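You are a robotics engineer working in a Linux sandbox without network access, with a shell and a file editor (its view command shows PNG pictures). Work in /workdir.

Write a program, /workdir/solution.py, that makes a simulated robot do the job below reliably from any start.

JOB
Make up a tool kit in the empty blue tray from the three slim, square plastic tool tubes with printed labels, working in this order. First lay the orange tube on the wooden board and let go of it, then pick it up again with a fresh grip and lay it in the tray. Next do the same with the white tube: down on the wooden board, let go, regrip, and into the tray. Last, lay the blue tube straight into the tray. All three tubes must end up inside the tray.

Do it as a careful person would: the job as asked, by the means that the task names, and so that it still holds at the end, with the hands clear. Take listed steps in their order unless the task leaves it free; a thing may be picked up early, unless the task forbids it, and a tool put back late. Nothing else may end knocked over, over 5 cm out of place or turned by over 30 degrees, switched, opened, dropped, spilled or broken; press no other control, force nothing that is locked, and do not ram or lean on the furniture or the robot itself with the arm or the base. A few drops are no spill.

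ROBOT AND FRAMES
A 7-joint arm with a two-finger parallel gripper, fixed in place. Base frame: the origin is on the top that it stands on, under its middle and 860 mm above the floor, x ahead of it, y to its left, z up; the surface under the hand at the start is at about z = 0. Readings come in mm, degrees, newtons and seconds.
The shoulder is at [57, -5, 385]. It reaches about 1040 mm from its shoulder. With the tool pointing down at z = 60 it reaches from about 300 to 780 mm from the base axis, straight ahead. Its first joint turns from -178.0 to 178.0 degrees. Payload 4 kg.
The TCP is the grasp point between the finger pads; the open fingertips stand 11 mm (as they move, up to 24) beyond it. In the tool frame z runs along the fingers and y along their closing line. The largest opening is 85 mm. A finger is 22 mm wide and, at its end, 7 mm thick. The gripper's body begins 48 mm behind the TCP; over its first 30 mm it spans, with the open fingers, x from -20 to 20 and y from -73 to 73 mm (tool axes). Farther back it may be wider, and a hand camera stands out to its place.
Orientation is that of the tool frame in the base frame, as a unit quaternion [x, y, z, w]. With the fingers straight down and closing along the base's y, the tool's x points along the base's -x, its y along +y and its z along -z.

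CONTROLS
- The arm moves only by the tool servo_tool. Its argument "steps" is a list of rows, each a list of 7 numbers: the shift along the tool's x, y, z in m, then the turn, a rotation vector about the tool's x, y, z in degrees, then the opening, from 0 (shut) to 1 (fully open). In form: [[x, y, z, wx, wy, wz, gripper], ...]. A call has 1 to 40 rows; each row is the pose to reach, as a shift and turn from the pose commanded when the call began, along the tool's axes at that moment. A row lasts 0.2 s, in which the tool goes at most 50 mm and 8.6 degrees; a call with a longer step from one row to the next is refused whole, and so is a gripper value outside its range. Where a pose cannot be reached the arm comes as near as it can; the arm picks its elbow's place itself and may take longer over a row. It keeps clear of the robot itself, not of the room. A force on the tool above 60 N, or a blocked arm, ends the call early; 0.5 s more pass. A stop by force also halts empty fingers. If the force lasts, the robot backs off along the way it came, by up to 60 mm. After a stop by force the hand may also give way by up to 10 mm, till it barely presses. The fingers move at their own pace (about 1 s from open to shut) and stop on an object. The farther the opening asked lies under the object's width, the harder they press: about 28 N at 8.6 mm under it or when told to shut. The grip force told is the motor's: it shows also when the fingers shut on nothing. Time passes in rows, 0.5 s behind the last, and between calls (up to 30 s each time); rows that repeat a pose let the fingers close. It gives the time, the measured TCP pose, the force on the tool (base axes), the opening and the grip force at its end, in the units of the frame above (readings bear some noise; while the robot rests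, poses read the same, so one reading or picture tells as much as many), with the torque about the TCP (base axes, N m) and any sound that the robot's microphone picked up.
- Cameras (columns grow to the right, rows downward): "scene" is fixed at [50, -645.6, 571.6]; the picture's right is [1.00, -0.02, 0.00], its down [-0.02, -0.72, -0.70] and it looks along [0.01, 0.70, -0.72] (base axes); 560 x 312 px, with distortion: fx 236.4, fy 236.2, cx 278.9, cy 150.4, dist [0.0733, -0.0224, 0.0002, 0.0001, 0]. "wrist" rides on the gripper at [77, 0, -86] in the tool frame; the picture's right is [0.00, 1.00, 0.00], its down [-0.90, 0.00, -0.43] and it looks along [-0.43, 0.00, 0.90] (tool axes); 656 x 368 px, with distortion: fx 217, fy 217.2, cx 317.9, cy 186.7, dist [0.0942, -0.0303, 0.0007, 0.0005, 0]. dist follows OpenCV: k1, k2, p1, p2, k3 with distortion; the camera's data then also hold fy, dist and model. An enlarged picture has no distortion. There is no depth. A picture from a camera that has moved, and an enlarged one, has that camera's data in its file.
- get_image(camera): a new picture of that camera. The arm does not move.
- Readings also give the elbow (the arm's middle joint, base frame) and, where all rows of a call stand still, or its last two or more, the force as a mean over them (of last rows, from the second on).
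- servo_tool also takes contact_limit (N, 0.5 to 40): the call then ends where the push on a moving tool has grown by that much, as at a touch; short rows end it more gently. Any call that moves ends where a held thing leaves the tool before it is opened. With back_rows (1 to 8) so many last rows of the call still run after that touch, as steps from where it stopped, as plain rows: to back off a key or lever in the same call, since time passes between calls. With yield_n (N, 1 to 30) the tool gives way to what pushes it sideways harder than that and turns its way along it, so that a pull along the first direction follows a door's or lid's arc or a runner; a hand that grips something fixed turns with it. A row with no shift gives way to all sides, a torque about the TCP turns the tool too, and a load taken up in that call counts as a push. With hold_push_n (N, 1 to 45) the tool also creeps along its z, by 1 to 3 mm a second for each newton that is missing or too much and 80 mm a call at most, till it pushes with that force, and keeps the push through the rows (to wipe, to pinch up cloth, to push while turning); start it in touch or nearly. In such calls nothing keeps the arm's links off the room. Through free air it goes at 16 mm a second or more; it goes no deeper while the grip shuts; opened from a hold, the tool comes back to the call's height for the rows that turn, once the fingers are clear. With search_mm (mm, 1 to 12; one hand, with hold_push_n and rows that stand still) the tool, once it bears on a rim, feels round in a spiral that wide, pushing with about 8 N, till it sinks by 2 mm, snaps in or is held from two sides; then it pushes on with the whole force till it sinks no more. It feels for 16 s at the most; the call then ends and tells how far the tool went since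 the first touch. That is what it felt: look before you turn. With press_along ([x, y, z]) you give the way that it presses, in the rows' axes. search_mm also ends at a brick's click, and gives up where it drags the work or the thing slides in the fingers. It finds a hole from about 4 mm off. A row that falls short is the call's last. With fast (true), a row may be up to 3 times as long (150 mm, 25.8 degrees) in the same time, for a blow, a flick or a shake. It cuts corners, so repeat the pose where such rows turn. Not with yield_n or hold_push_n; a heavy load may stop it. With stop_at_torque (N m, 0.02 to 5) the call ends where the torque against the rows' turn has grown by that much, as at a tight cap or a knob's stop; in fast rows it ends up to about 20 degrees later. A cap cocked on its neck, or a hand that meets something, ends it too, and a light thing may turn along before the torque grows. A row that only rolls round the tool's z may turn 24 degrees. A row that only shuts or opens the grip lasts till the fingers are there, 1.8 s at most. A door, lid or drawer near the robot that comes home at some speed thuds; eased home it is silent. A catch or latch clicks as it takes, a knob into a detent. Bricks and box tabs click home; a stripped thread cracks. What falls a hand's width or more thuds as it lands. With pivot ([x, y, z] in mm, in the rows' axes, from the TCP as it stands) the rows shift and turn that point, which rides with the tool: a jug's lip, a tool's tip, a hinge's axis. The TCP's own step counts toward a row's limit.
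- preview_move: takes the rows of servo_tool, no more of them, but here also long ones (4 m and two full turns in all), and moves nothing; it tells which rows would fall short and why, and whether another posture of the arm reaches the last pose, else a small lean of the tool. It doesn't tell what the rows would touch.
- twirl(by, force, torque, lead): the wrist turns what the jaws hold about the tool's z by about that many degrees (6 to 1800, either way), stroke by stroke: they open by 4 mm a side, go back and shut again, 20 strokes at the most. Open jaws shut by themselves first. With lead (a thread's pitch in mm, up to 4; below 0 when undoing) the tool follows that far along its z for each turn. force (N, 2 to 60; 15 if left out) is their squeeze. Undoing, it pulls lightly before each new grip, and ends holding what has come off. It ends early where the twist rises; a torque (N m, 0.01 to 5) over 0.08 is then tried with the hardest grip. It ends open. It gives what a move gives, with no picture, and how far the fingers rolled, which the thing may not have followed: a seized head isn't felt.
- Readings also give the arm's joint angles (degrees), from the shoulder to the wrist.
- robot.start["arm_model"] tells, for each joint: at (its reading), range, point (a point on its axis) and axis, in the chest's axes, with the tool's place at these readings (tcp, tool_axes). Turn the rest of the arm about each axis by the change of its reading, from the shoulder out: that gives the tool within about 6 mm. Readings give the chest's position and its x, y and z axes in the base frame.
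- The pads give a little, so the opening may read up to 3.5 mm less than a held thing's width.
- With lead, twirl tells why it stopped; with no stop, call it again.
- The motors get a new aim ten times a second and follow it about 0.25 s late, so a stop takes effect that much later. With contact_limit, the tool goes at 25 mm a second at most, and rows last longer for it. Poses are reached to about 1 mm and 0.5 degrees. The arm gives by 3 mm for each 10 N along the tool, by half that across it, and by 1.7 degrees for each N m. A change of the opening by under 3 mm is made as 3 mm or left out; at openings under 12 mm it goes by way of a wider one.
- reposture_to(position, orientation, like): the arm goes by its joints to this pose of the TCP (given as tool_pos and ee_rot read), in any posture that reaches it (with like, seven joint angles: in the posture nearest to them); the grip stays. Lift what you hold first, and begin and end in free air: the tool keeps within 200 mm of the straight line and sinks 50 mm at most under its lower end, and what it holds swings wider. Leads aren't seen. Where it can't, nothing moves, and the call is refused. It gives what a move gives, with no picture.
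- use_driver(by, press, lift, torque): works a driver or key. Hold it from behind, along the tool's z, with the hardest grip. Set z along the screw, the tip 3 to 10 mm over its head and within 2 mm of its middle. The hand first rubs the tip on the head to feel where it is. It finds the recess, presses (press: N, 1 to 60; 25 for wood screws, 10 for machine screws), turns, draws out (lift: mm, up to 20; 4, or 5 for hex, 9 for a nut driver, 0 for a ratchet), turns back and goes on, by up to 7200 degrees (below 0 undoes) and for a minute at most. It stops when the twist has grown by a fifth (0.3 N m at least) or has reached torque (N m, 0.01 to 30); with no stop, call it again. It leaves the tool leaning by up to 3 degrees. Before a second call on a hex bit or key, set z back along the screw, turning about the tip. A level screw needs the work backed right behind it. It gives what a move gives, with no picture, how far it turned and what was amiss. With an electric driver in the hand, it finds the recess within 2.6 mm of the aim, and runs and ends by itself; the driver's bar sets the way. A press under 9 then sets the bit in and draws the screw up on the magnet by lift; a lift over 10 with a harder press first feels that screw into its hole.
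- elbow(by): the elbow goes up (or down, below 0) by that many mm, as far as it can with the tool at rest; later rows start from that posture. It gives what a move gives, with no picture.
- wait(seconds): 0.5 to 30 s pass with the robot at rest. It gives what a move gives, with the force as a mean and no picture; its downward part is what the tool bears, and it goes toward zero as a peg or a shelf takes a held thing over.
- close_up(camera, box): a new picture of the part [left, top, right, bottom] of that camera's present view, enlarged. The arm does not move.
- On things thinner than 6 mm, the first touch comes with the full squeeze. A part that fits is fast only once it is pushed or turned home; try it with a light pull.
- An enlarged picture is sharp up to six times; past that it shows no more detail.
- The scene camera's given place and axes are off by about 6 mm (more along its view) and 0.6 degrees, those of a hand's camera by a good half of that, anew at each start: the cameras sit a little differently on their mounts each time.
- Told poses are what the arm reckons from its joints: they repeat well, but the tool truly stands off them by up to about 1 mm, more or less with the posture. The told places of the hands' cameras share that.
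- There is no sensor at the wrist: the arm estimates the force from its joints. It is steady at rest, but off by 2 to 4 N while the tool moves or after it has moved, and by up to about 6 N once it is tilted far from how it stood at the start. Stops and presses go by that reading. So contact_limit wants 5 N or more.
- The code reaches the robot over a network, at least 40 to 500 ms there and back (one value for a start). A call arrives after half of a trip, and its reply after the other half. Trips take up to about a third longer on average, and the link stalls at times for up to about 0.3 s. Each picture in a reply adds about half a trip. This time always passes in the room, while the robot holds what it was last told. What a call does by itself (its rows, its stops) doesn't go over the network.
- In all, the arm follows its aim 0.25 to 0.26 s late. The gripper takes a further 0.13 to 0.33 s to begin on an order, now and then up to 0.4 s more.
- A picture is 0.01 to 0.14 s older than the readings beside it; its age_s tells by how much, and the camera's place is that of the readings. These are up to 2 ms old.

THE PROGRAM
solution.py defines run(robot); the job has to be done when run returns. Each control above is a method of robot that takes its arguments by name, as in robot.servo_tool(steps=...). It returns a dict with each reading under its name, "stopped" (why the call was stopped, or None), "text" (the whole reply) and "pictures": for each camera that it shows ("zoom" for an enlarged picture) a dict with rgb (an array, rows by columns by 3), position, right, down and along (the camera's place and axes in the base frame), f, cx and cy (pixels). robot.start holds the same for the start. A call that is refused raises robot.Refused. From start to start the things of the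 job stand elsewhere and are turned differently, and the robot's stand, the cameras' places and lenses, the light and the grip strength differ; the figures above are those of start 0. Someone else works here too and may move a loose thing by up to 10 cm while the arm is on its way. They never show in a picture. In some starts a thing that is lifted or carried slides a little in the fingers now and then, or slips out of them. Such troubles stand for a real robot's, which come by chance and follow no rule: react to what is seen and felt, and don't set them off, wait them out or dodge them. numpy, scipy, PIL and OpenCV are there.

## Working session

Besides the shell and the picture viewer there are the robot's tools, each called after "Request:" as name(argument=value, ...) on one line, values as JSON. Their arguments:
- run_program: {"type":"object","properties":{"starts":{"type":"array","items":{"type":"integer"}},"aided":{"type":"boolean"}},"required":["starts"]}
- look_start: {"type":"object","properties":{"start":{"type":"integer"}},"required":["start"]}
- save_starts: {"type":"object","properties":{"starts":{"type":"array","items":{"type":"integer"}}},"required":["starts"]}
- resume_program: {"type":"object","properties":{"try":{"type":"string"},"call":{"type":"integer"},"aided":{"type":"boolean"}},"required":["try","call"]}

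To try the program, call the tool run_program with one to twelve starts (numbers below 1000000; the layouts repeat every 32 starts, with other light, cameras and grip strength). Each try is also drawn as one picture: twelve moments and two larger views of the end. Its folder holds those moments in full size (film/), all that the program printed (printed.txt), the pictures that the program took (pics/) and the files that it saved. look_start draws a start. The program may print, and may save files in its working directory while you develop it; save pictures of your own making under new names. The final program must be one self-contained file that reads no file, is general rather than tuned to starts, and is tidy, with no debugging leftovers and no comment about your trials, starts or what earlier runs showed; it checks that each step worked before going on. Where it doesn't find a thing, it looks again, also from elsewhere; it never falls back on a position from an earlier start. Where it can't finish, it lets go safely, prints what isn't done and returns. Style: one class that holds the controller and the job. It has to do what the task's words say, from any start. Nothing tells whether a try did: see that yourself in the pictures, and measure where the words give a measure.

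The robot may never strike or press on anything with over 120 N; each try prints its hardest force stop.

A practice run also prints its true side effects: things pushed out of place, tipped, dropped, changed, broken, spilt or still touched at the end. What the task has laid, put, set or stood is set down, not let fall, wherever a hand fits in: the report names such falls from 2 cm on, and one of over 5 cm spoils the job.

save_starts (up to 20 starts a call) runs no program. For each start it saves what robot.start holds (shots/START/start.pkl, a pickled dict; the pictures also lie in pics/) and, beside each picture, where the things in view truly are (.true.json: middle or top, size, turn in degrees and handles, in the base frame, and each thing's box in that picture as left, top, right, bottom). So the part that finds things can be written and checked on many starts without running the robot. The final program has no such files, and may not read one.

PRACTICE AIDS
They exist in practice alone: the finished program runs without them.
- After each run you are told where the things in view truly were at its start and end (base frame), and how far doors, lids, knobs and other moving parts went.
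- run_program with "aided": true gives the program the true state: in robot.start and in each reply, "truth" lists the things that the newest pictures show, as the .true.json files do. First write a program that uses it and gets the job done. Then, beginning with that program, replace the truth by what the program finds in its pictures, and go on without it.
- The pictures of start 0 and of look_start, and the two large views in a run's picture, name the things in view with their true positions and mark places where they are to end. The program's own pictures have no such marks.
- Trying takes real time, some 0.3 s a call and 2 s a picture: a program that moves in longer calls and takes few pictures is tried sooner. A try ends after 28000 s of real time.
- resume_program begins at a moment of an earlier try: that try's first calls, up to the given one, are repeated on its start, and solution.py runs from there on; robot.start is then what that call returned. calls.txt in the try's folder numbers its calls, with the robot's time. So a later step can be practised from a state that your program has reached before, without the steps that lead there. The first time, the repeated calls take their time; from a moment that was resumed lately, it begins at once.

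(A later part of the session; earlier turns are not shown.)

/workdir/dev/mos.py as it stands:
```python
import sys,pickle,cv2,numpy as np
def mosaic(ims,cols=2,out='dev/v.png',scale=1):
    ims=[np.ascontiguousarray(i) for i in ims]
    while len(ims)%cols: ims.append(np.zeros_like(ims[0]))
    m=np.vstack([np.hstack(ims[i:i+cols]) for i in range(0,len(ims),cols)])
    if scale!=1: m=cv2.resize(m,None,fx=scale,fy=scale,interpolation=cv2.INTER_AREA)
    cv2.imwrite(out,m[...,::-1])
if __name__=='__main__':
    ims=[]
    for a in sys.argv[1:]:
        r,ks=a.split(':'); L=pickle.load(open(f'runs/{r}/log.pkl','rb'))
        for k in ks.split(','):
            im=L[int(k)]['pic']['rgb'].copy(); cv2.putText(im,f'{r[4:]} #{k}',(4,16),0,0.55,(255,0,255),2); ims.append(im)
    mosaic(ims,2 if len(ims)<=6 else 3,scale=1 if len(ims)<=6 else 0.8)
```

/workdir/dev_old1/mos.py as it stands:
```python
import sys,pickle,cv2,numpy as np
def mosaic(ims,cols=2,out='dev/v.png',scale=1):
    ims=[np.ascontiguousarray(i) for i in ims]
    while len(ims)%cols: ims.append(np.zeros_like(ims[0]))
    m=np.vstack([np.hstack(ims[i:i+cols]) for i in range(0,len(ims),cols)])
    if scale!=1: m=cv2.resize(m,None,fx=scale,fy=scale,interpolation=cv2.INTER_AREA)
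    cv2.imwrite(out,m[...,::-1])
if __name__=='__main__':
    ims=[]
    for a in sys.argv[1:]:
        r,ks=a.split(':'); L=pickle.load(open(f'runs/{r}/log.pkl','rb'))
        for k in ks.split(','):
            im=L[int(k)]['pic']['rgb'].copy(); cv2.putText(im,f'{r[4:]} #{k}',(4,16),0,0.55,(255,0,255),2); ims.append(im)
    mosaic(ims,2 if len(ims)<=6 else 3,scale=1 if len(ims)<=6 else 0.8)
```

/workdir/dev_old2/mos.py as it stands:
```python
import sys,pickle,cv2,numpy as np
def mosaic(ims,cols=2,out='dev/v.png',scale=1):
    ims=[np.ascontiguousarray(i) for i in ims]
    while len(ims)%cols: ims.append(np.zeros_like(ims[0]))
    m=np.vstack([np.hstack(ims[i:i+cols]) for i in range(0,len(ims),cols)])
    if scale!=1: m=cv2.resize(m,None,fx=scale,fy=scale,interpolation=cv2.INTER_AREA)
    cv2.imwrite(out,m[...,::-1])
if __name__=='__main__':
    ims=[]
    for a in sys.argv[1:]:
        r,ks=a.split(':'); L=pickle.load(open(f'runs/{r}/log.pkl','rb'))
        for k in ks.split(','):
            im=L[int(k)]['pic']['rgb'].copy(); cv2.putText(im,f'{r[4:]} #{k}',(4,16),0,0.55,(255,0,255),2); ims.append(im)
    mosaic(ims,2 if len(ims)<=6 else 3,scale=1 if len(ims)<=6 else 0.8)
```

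```bash
cd /workdir && sed -n '/=== beside/,$p' runs/012_start66/log.txt | cut -c1-210 | sed -e 's/  */ /g' | head -90
```

```text
=========== beside
 64.0 move [[ 302. -211. 120. 44. -0. -0.]] -> True now [ 300.5 -210.1 119.7 44.2 0.1 -0.3] F[0.1, 0.0, -1.4] open 18.0 g24 inhand [33.5 -0.4 19.8] tilt 1
 67.4 move [[ 302. -211. 61. 44. -0. -0.],8] -> True now [ 302.7 -210. 60.9 43.4 -0.3 0.1] F[0.6, -1.7, -2.4] open 18.0 g24 inhand [33.4 0.5 18.7] tilt 1
 69.1 set_opening [26] -> None open 26.0 z 60.8 F[0.6, -1.3, -1.6] 
 71.1 move [[ 303. -210. 121. 44. -0. 0.]] -> True now [ 302.6 -210.4 121.2 43.6 -0.5 0.1] F[0.1, -0.5, -0.2] open 26.0 g0 
 72.4 move [[ 303. -210. 150. 44. -0. 0.]] -> True now [ 302.4 -209.9 150. 43.5 -0.3 0.1] F[-0.9, -0.8, -0.4] open 26.0 g0 
 72.4 >> search_tube [orange]
 77.5 find_tube [white,0.72] -> <[ 305.4 -287.5 9. ] y148 p0 s1.02> ERR [2.4 0.5 0. ] 1.0 tilt 0 #9
 77.5 find_tube [orange] -> <[ 338.8 -225.2 9. ] y176 p0 s0.97> ERR [2.8 0.8 0. ] -0.2 tilt 0 #9
 77.5 search_tube [orange] -> <[ 338.8 -225.2 9. ] y176 p0 s0.97>
 77.5 locate [orange] -> <[ 338.8 -225.2 9. ] y176 p0 s0.97> ERR [2.8 0.8 0. ] -0.2 tilt 0 #9
 77.5 choose_grasp [] -> [ 373. -228. 27. 32. 0. 0.] w26 room0.61
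 81.5 find_tube [orange] -> <[ 337.2 -225.4 9. ] y176 p0 s1.18> ERR [1.2 0.6 0. ] -0.2 tilt 0 #10
 81.5 locate [orange] -> <[ 337.2 -225.4 9. ] y176 p0 s1.18> ERR [1.2 0.6 0. ] -0.2 tilt 0 #10
 81.5 choose_grasp [] -> [ 371. -228. 27. 32. 0. 0.] w26 room0.61
 87.9 move [[ 371. -228. 27. 32. 0. 0.],10] -> True now [ 371.5 -227.6 27. 32. 0.1 0.3] F[-1.2, -0.5, -0.6] open 25.7 g0 
 89.6 set_opening [6.00] -> None open 18.0 z 27.1 F[-0.9, -0.9, -1.2] 
 89.6 measure_held [] -> None<[-36. 0. 18.] y0 p0> ERR [-0.3 0.3 0. ] -0.1 tilt 0 #11
 91.2 move [[ 372. -227. 39. 32. 0. 0.]] -> True now [ 371.8 -227.6 39.4 32. 0.1 0.3] F[-1.1, -1.0, -1.2] open 18.0 g24 inhand [-35.9 0.1 18.3] tilt 0
 93.5 move [[ 372. -228. 120. 32. 0. 0.]] -> True now [ 371.3 -226.9 119.5 32. 0.1 0.3] F[-1.1, 0.2, -3.5] open 18.0 g24 inhand [-36.4 -0.2 18.4] tilt 0
 93.5 pick [orange] -> True
=========== wall
 99.9 move [[535. 449. 120. 41. 0. 0.]] -> True now [537. 448.5 117.6 40.7 -0.1 -0.2] F[-0.1, -0.6, -1.3] open 18.0 g24 inhand [-35.6 -0.2 17.8] tilt 0
 103.1 move [[535. 449. 64. 41. 0. 0.],8] -> True now [535.9 448.9 63.1 40.5 0.1 0.2] F[-1.2, -0.4, -0.6] open 18.0 g24 inhand [-36.2 -0. 17.9] tilt 0
 105.0 set_opening [26] -> None open 26.0 z 63.3 F[-1.2, -0.3, -0.2] 
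 107.1 move [[536. 449. 123. 41. 0. 0.]] -> True now [535.7 449. 123.6 40.5 0.1 0.2] F[-0.8, -1.8, -1.2] open 26.0 g0 
 108.3 move [[536. 449. 150. 41. 0. 0.]] -> True now [535.6 449. 149.6 40.5 0.1 0.2] F[-0.6, -1.0, -1.2] open 26.0 g0 
 108.3 >> search_tube [orange]
 112.6 find_tube [orange] -> <[536.2 412.6 13. ] y84 p0 s0.94> ERR [0.2 2.6 0. ] -0.4 tilt 0 #12
 112.6 search_tube [orange] -> <[536.2 412.6 13. ] y84 p0 s0.94>
 112.6 locate [orange] -> <[536.2 412.6 13. ] y84 p0 s0.94> ERR [0.2 2.6 0. ] -0.4 tilt 0 #12
 112.6 choose_grasp [] -> [536. 413. 31. 43. 0. 0.] w48 room0.14
 116.4 find_tube [orange] -> <[535.9 411.1 13. ] y84 p0 s1.20> ERR [-0.1 1.1 0. ] -0.3 tilt 0 #13
 116.4 locate [orange] -> <[535.9 411.1 13. ] y84 p0 s1.20> ERR [-0.1 1.1 0. ] -0.3 tilt 0 #13
 116.4 choose_grasp [] -> [536. 411. 31. 43. 0. 0.] w48 room0.15
 118.1 >> drag_clear [orange]
 118.1 choose_grasp [] -> [539. 411. 46. 43. 0. 0.] w0 room0.59
 125.2 move [[539. 411. 36. 43. 0. 0.],5] -> False now [539.4 411.8 45.3 43.2 0.1 0.1] F[-1.3, -2.7, -0.7] open 0.0 g19 in row 24: the force on the tool chan
 127.2 move [[539. 411. 36. 43. 0. 0.],2.50] -> True now [539.7 411.3 39.9 42.8 -0.2 0.3] F[-1.1, -1.2, 4.6] open 0.0 g19 
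 129.9 move [[564. 411. 40. 43. -0. 0.],4] -> True now [562.7 413. 39.6 42.9 0.1 0.1] F[-0.9, -0.3, 8.8] open 0.0 g19 
 132.2 move [[563. 413. 120. 43. 0. 0.]] -> False now [563. 410.9 114.1 42.9 -0. -0.2] F[-0.6, -1.8, -1.2] open 0.0 g18 
 132.2 drag_clear [orange] -> None
 132.2 choose_grasp [] -> [559. 411. 31. 44. 0. 0.] w31 room0.91
 133.8 find_tube [orange] -> <[570.6 360. 13. ] y82 p0 s0.98> ERR [0.6 2. 0. ] 0.1 tilt 0 #14
 133.8 locate [orange] -> <[570.6 360. 13. ] y82 p0 s0.98> ERR [0.6 2. 0. ] 0.1 tilt 0 #14
 133.8 choose_grasp [] -> [571. 360. 31. 47. 0. 0.] w48 room1.00
 136.8 find_tube [orange] -> <[569.9 358.8 13. ] y82 p0 s1.18> ERR [-0.1 0.8 0. ] 0.0 tilt 0 #15
 136.8 locate [orange] -> <[569.9 358.8 13. ] y82 p0 s1.18> ERR [-0.1 0.8 0. ] 0.0 tilt 0 #15
 136.8 choose_grasp [] -> [570. 359. 31. 47. 0. 0.] w48 room1.00
 143.4 move [[570. 359. 31. 47. 0. 0.],10] -> True now [570. 358.1 31.2 46.7 -0.1 -0.4] F[0.3, -1.6, -0.7] open 47.9 g0 
 145.5 set_opening [6.00] -> None open 18.0 z 31.3 F[0.2, -1.9, -0.7] 
 145.5 measure_held [] -> None<[ 0. -0. 18.3] y0 p-0> ERR [-0. 0.1 -0. ] -0.2 tilt 0 #16
 147.1 move [[570. 358. 43. 47. -0. -0.]] -> True now [570. 358.5 43.6 46.7 -0.1 -0.4] F[0.9, 0.6, -0.8] open 18.0 g23 inhand [-0.4 0.1 18.6] tilt 0
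 149.2 move [[570. 358. 120. 47. -0. -0.]] -> True now [569.9 358.6 119.7 46.7 -0.1 -0.4] F[-1.5, -0.2, -0.4] open 18.0 g24 inhand [-0.4 0.2 18.7] tilt 0
 149.2 pick [orange] -> True
=========== outwall
 151.2 move [[502. 416. 120. 41. -0. -0.]] -> True now [501.2 416.6 120. 41.1 0.1 -0.3] F[-0.3, -1.3, -1.3] open 18.0 g24 inhand [-0.5 -0.2 19. ] tilt 0
 154.6 move [[502. 416. 64. 41. -0. -0.],8] -> True now [502.4 415.3 63. 40.7 0.1 -0.3] F[0.0, -1.2, -0.8] open 18.0 g24 inhand [-0.2 -0.4 18. ] tilt 0
 156.3 set_opening [26] -> None open 26.4 z 63.5 F[-0.4, -0.3, -0.5] 
 158.3 move [[502. 415. 124. 41. 0. -0.]] -> True now [502.5 415.5 123.9 40.7 0.1 -0.3] F[0.0, -1.1, -1.3] open 26.4 g0 
 159.6 move [[502. 416. 150. 41. 0. -0.]] -> True now [502.2 415.7 149.6 40.6 0.1 -0.3] F[0.0, -1.3, -0.6] open 26.4 g0 
 159.6 >> search_tube [orange]
 163.8 find_tube [orange] -> <[496.3 420. 9. ] y77 p0 s0.96> ERR [-0.7 3. 0. ] 0.1 tilt 0 #17
 163.8 search_tube [orange] -> <[496.3 420. 9. ] y77 p0 s0.96>
 163.8 locate [orange] -> <[496.3 420. 9. ] y77 p0 s0.96> ERR [-0.7 3. 0. ] 0.1 tilt 0 #17
 163.8 choose_grasp [] -> [504. 453. 27. 32. 0. 0.] w48 room0.25
 168.2 find_tube [orange] -> <[496.2 418.3 9. ] y77 p0 s1.19> ERR [-0.8 1.3 0. ] 0.1 tilt 0 #18
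 168.2 locate [orange] -> <[496.2 418.3 9. ] y77 p0 s1.19> ERR [-0.8 1.3 0. ] 0.1 tilt 0 #18
 168.2 choose_grasp [] -> [504. 451. 27. 32. 0. 0.] w48 room0.26
 174.7 move [[504. 451. 27. 32. 0. 0.],10] -> True now [503.6 452.5 26.3 31.4 -0.1 0.3] F[0.0, -1.0, -0.1] open 48.5 g0 
 180.8 set_opening [6.00] -> None open 21.9 z 27.9 F[0.5, -1.1, 2.3] 
 180.8 measure_held [] -> None<[-36. 0. 18.8] y0 p0> ERR [1.7 0.6 0. ] -0.1 tilt 0 #19
 182.3 move [[504. 453. 40. 31. 0. 0.]] -> True now [503.7 451.9 37.3 31.5 -0.3 0.4] F[0.7, 0.2, -3.1] open 21.9 g23 inhand [-37.5 -2.2 19.1] tilt 1
 184.7 move [[504. 452. 120. 32. -0. 0.]] -> True now [503.6 452.2 121.1 31.5 -0.3 0.4] F[1.6, -0.8, -3.1] open 21.9 g24 inhand [-36.8 -2.3 18.9] tilt 1
 184.7 pick [orange] -> True
=========== pair
 191.4 move [[ 617. -270. 120. 40. 0. 0.]] -> True now [ 617.2 -270.5 121.3 40.5 0.5 0.1] F[1.0, 0.4, -3.7] open 21.9 g24 inhand [-37.1 -1.9 19. ] tilt 1
 195.4 move [[ 617. -270. 47. 40. 0. 0.],8] -> True now [ 616.4 -270.3 48.4 40.2 0.1 0. ] F[1.9, -0.3, -2.0] open 21.9 g24 inhand [-37. -2.5 18.3] tilt 0
 197.1 set_opening [26] -> None open 27.2 z 48.8 F[1.2, -0.6, -1.9] 
 199.2 move [[ 616. -270. 120. 40. 0. 0.]] -> True now [ 616.9 -270.6 120.1 40.2 0.1 0.1] F[0.1, -1.0, -2.5] open 27.5 g2 
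 200.7 move [[ 617. -271. 150. 40. 0. 0.]] -> True now [ 616.6 -270.3 149.4 40.2 0.1 0. ] F[-0.1, -1.4, -3.2] open 27.5 g3 
 200.7 >> search_tube [orange]
 204.9 find_tube [blue,0.72] -> None #20 cands [0.69,0.69]
 204.9 find_tube [orange] -> None #20 cands [0.20]
 209.4 find_tube [blue,0.72] -> None #21 cands [0.69,0.69]
 209.4 find_tube [orange] -> None #21 cands [0.00,0.00]
 216.0 find_tube [orange,0.40] -> None #22 cands [0.00,0.20]
 220.2 find_tube [orange,0.40] -> None #23 cands [0.20]
 223.1 find_tube [orange,0.40] -> None #24 cands [0.00,0.20]
 225.9 find_tube [orange,0.40] -> None #25 cands [0.20]
```

View /workdir/runs/012_start66/film.png

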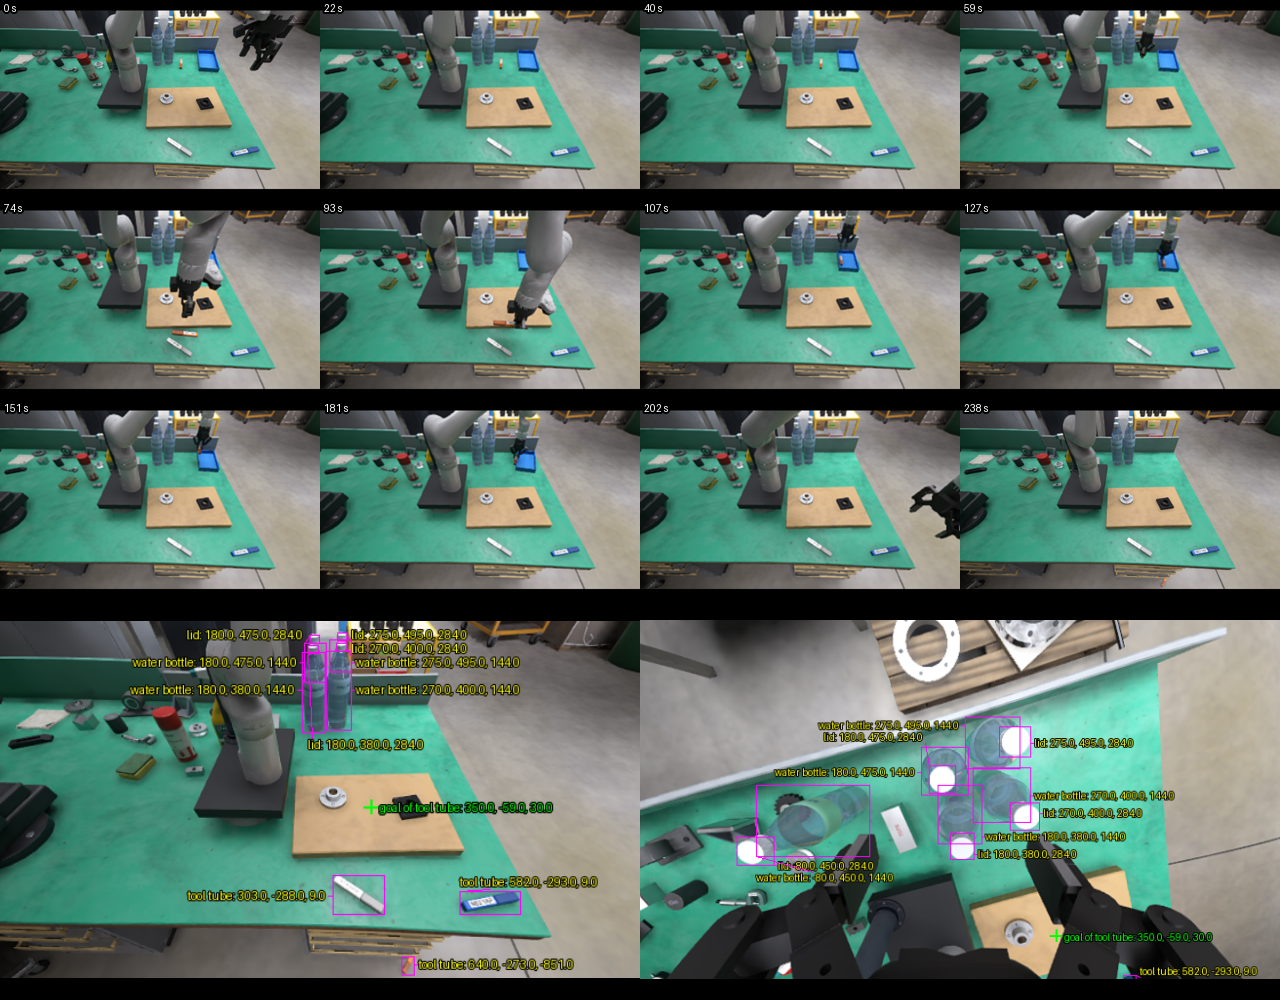

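```bash
cd /workdir && sed -n '/=== beside/,$p' runs/012_start40/log.txt | grep -v "search_tube \[orange\] ->\|locate" | cut -c1-170 | sed -e 's/  */ /g' | head -64; grep -A14 "12[4-9]\.\|13[0-2]\." runs/012_start66/calls.txt | cut -c1-260 | head -12; python3 dev/mos.py 012_start40:10,11,12,13
```

```text
=========== beside
 59.9 move [[436. 155. 120. 26. 0. 0.]] -> True now [435.4 153.7 120.3 26. -0. 0.1] F[-0.2, -0.2, -0.2] open 18.0 g33 inhand [-0.1 -0.5 18.3] tilt 0
 63.5 move [[436. 155. 59. 26. 0. 0.],8] -> True now [436.2 155.5 59. 26. 0.4 0.2] F[0.4, 0.5, 0.4] open 18.0 g33 inhand [ 0.1 -0.5 19. ] tilt 0
 65.2 set_opening [26] -> None open 26.4 z 59.1 F[0.3, 0.5, 0.8] 
 67.3 move [[436. 155. 120. 26. 0. 0.]] -> True now [436.7 155. 120.5 26. 0.5 0.2] F[0.2, 1.0, 0.6] open 26.4 g0 
 68.6 move [[437. 155. 150. 26. 1. 0.]] -> True now [435.8 155.4 150. 25.9 0.4 0.2] F[0.6, 0.1, 1.1] open 26.4 g0 
 68.6 >> search_tube [orange]
 72.4 find_tube [white,0.72] -> <[414.7 71.2 9. ] y54 p0 s1.05> ERR [-2.3 -2.8 0. ] -0.3 tilt 0 #8
 72.4 find_tube [orange] -> <[435.2 155.5 9. ] y47 p0 s0.91> ERR [-0.8 -0.5 0. ] -1.3 tilt 0 #8
 78.2 find_tube [orange,0.40] -> <[436.6 153.9 9. ] y48 p0 s1.09> ERR [ 0.6 -2.1 0. ] 0.3 tilt 0 #9
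 78.2 triangulate [orange] -> <[436.3 154.4 8.3] y48 p0> ERR [ 0.3 -1.6 -0.7] 0.4 tilt 0 #9
 78.2 choose_grasp [] -> [444. 148. 32. 27. -18. 16.] w26 room-0.50
 84.9 find_tube [orange] -> None #10 cands [0.51,0.52]
 84.9 >> search_tube [orange]
 91.4 find_tube [white,0.72] -> <[414.9 71.3 9. ] y54 p0 s1.06> ERR [-2.1 -2.7 0. ] 0.1 tilt 0 #11
 91.4 find_tube [orange] -> <[435. 154.9 9. ] y47 p0 s1.12> ERR [-1. -1.1 0. ] -1.5 tilt 0 #11
 95.9 find_tube [orange,0.40] -> <[435. 155.5 9. ] y49 p0 s1.14> ERR [-1. -0.5 0. ] 0.9 tilt 0 #12
 95.9 triangulate [orange] -> <[434.8 155. 8.1] y47 p2> ERR [-1.2 -1. -0.9] -1.1 tilt 0 #12
 95.9 choose_grasp [] -> [446. 152. 32. 26. -26. 8.] w26 room-0.59
 102.2 >> drag_clear [orange]
 102.2 choose_grasp [] -> [450. 145. 46. 27. -18. 16.] w0 room0.92
 109.3 move [[450. 145. 36. 27. -18. 16.],5] -> False now [449.7 145.2 40.6 26.6 -17.5 16.3] F[0.1, 0.1, 1.7] open 0.0 g25 in row 25: the force on the tool chan
 110.6 move [[450. 145. 36. 27. -18. 16.],2.50] -> False now [450. 144.9 40.5 26.6 -17.5 16.3] F[-0.3, -0.7, 1.7] open 0.0 g25 in row 3: the force on the tool chan
 113.3 move [[473. 151. 40. 27. -18. 16.],4] -> False now [470.2 154.6 30.6 26.3 -17.4 16.3] F[0.2, -2.6, 9.6] open 0.0 g24 
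 115.6 move [[470. 155. 120. 26. -17. 16.]] -> True now [469. 155.9 116.3 26.1 -17.4 16.3] F[0.3, -0.1, 1.0] open 0.0 g24 
 115.6 drag_clear [orange] -> None
 115.6 choose_grasp [] -> [464. 154. 32. 26. -18. 16.] w26 room0.29
 117.3 find_tube [orange] -> <[441.5 169.5 9. ] y42 p0 s0.60> ERR [-4.5 2.5 0. ] -4.8 tilt 90 #13
 124.8 find_tube [orange,0.40] -> <[446.5 165.1 9. ] y48 p0 s1.12> ERR [ 0.5 -1.9 0. ] 0.5 tilt 90 #14
 124.8 triangulate [orange] -> <[445.9 166.4 13.9] y47 p-6> ERR [-0.1 -0.6 4.9] -0.4 tilt 90 #14
 124.8 choose_grasp [] -> [435. 140. 40. 26. -13. 21.] w48 room-0.38
 131.7 find_tube [orange] -> <[443.2 169.1 9. ] y48 p0 s0.56> ERR [-2.8 2.1 0. ] 0.8 tilt 90 #15
 138.6 find_tube [orange,0.40] -> <[446.6 165.1 9. ] y47 p0 s1.12> ERR [ 0.6 -1.9 0. ] 0.4 tilt 90 #16
 138.6 triangulate [orange] -> <[445.4 166.4 14.3] y47 p-6> ERR [-0.6 -0.6 5.3] -0.1 tilt 90 #16
 138.6 choose_grasp [] -> [435. 140. 41. 26. -13. 21.] w48 room-0.40
 149.8 move [[435. 140. 41. 26. -13. 21.],10] -> True now [436.8 139.5 42.3 26.5 -13.1 20.4] F[0.4, -0.8, 4.2] open 49.6 g0 
 151.8 set_opening [6.00] -> None open 9.2 z 50.0 F[-5.8, 4.7, 23.4] 
 154.7 set_opening [48] -> None open 48.4 z 50.4 F[-0.4, 0.2, 0.8] 
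 156.8 move [[433. 143. 120. 26. -14. 21.]] -> False now [434.9 140. 110.6 26.4 -13.2 21. ] F[-0.3, 0.7, -0.4] open 48.4 g0 
 156.8 pick [orange] -> False
 156.8 >> search_tube [orange]
 162.0 find_tube [white,0.72] -> <[409.1 74.8 9. ] y55 p0 s0.99> ERR [-2.9 -3.2 0. ] 0.9 tilt 0 #17
 162.0 find_tube [orange] -> <[444.3 167.4 9. ] y48 p0 s1.12> ERR [-1.7 0.4 0. ] 0.5 tilt 90 #17
 165.9 find_tube [orange,0.40] -> <[452. 159.7 9. ] y49 p0 s0.75> ERR [ 6. -7.3 0. ] 1.8 tilt 90 #18
 165.9 triangulate [orange] -> <[445.5 166.5 7.8] y46 p-3> ERR [-0.5 -0.5 -1.2] -1.3 tilt 90 #18
 165.9 choose_grasp [] -> [480. 187. 32. 22. -26. 8.] w26 room-0.44
 172.3 find_tube [orange] -> None #19 cands [0.25,0.29]
 172.3 >> search_tube [orange]
 178.1 find_tube [white,0.72] -> <[409.6 75.5 9. ] y54 p0 s1.02> ERR [-2.4 -2.5 0. ] 0.4 tilt 0 #20
 178.1 find_tube [orange] -> <[445.7 166.7 9. ] y46 p0 s1.12> ERR [-0.3 -0.3 0. ] -1.2 tilt 90 #20
 181.5 find_tube [orange,0.40] -> <[445.9 165.6 9. ] y49 p0 s1.11> ERR [-0.1 -1.4 0. ] 2.2 tilt 90 #21
 181.5 triangulate [orange] -> <[444.5 167.7 5.4] y47 p2> ERR [-1.5 0.7 -3.6] 0.4 tilt 90 #21
 181.5 choose_grasp [] -> [456. 164. 32. 25. -26. 7.] w26 room-0.68
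 187.7 >> drag_clear [orange]
 187.7 choose_grasp [] -> [459. 158. 46. 26. -18. 16.] w0 room0.79
 194.7 move [[459. 158. 36. 26. -18. 16.],5] -> False now [460.1 158.5 39.9 25.8 -17.4 16.2] F[-0.9, 0.4, 1.2] open 0.0 g27 in row 25: the force on the tool chan
 196.1 move [[459. 158. 36. 26. -18. 16.],2.50] -> False now [460.1 158.4 40. 25.8 -17.4 16.2] F[-0.8, -0.2, 2.4] open 0.0 g27 in row 3: the force on the tool chan
 198.8 move [[481. 170. 40. 26. -17. 16.],4] -> True now [480.3 170.9 38.4 25.9 -17.5 16.2] F[-1.3, -3.6, 7.5] open 0.0 g26 
 201.2 move [[480. 171. 120. 26. -17. 16.]] -> True now [479.4 171.8 117.1 25.7 -17.2 16.2] F[0.0, -0.2, -1.8] open 0.0 g26 
 201.2 drag_clear [orange] -> None
 201.2 choose_grasp [] -> [472. 172. 32. 25. -18. 16.] w26 room-0.18
 202.9 find_tube [orange] -> None #22 cands [0.20,0.25]
 202.9 >> search_tube [orange]
 208.9 find_tube [white,0.72] -> <[408.2 73.7 9. ] y54 p0 s0.88> ERR [-3.8 -4.3 0. ] 0.2 tilt 0 #23
67 125.2 s servo_tool
68 127.2 s servo_tool
69 129.9 s servo_tool
70 132.2 s servo_tool
71 133.8 s servo_tool
72 134.0 s get_image
73 135.8 s servo_tool
74 136.8 s servo_tool
75 137.0 s get_image
76 138.6 s servo_tool
77 143.4 s servo_tool
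78 145.5 s servo_tool
```

View /workdir/dev/v.png

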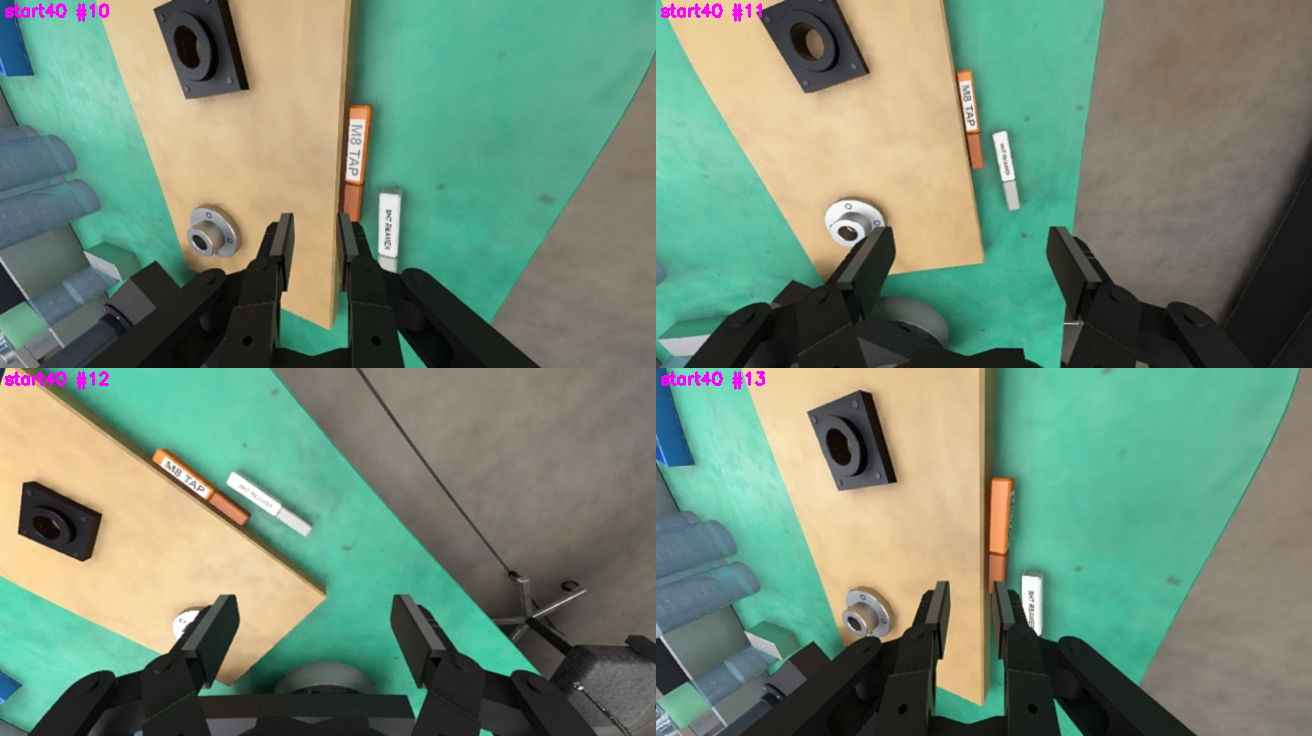

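```bash
cd /workdir; ls dev; wc -l dev/*.py; cat dev/build.sh; cat dev/head.py
```

```text
act.py
build.sh
core.py
crop.py
data.py
ed.py
geo.py
head.py
job.py
m_scene0.png
m_scene1.png
m_wrist0.png
m_wrist1.png
mos.py
scen.py
see.py
t1.py
t10.py
t11.py
t12.pkl
t12.py
t13.py
t14.pkl
t14.py
t15.py
t16.py
t17.py
t18.py
t19.py
t2.py
t20.pkl
t20.py
t21.py
t3.py
t4.py
t5.py
t6.py
t7.py
t8.py
t9.pkl
t9.py
tab.py
v.png
wrap.py
   379 dev/act.py
  1215 dev/core.py
    12 dev/crop.py
    44 dev/data.py
    10 dev/ed.py
    15 dev/geo.py
    73 dev/head.py
   281 dev/job.py
    14 dev/mos.py
    46 dev/scen.py
   482 dev/see.py
    16 dev/t1.py
    25 dev/t10.py
    19 dev/t11.py
    28 dev/t12.py
    11 dev/t13.py
    23 dev/t14.py
     9 dev/t15.py
    22 dev/t16.py
    18 dev/t17.py
    14 dev/t18.py
    17 dev/t19.py
    29 dev/t2.py
    27 dev/t20.py
    12 dev/t21.py
    21 dev/t3.py
    19 dev/t4.py
    17 dev/t5.py
    15 dev/t6.py
    21 dev/t7.py
    24 dev/t8.py
    42 dev/t9.py
    15 dev/tab.py
    71 dev/wrap.py
  3086 total
cd /workdir
cat dev/head.py dev/see.py dev/act.py dev/job.py > dev/core.py
if [ "$1" = final ]; then grep -v '#DEV' dev/core.py > solution.py; else cat dev/core.py dev/wrap.py > solution.py; fi
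python3 -c "import ast;ast.parse(open('solution.py').read())"
if [ "$1" = scen ]; then shift; cat dev/scen.py >> solution.py; echo "SCEN='$*'.split()" >> solution.py; fi
"""Makes up a tool kit: three tool tubes go into the blue tray, two of them by way of the board.

Lengths are in mm and angles in degrees, in the base frame unless said otherwise.
A box has a centre, axes (as columns) and a size.
A pose of the hand is [x, y, z, turn, lean x, lean y]: the TCP, the camera's heading counted from
the arm's own (close to the last joint's angle), and how far the fingers lean from straight down.
"""
import itertools
from types import SimpleNamespace

import cv2
import numpy as np
from scipy import ndimage, optimize
from scipy.spatial.transform import Rotation

# The things: length, width and height, and other measures.
TUBE = np.array([120.0, 18.0, 18.0])
BOARD = np.array([420.0, 270.0, 30.0])
TRAY = np.array([260.0, 140.0, 35.0])
TRAY_WALL = 4.0
TRAY_FLOOR = 4.0
LID_RADIUS = 16.0
BOTTLE_RADIUS = 41.0
BOTTLE_HEIGHT = 292.0
PART_HEIGHT = 35.0          # allowed for whatever else lies on the board
BENCH_GREEN = np.array([0.52, 1.0, 0.83])       # red, green and blue in white light

# The hand and the arm.
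PAD = np.array([22.0, 7.0, 37.0])
FULL_OPENING = 85.0
GRIP_OPENING = 6.0          # far enough under a tube's width for a firm grip
RELEASE_OPENING = 27.0
MAX_TURN = 140.0            # beyond this the arm swings its elbow out to spare the wrist
MIN_RADIUS = 265.0          # from the first joint's axis
MAX_AZIMUTH = 98.0          # the stand's post is behind this
TOUCH_FORCE = 8.0
HOVER_HEIGHT = 95.0         # of the TCP above a grasp
CARRY_HEIGHT = 120.0        # of the TCP above the bench, as are the next three
VIEW_HEIGHT = 215.0
CLEAR_HEIGHT = 370.0        # over everything on the bench
SURVEY_HEIGHT = 450.0

# What a tube has to score in a view to be worth a closer look, to be taken as found, and to be beyond doubt.
HINT, LIKELY, SURE = 0.4, 0.55, 0.72

STEPS = (("orange", "board"), ("orange", "tray"), ("white", "board"), ("white", "tray"), ("blue", "tray"))
CORNERS = np.array(list(itertools.product((-0.5, 0.5), repeat=3)))
PLAN_AREA = (-300.0, 900.0, -820.0, 920.0)      # x and y range of the plan views


class ToolKitJob:
    """Finds the things with the cameras, moves the arm among them and does the job."""

    def __init__(self, robot):
        self.robot = robot
        self.reading = robot.start
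        self.opening = FULL_OPENING     # as last asked for
        self.camera_shift = np.zeros(3)  # from its told place, in the tool frame
        self.gains = np.ones(3)         # that take the colour cast out of the pictures
        self.held = None                # the held tube's box, in the tool frame
        self.board = None
        self.tray = None
        self.upstand = None
        self.tubes = {}                 # the tubes that lie somewhere, by colour
        self.parts = []                 # what else lies on the board
        self.bottles = []
        if "arm_model" not in robot.start: return #DEV
        model = robot.start["arm_model"]
        joints = np.array(model["point"]) + robot.start["chest position"]
        self.shoulder = np.array([joints[0, 0], joints[0, 1], joints[1, 2]])
        self.hand_length = np.linalg.norm(np.subtract(model["tcp"], model["point"][5]))
        self.wrist_reach = np.linalg.norm(joints[3] - joints[1]) + np.linalg.norm(joints[5] - joints[3]) - 15
```

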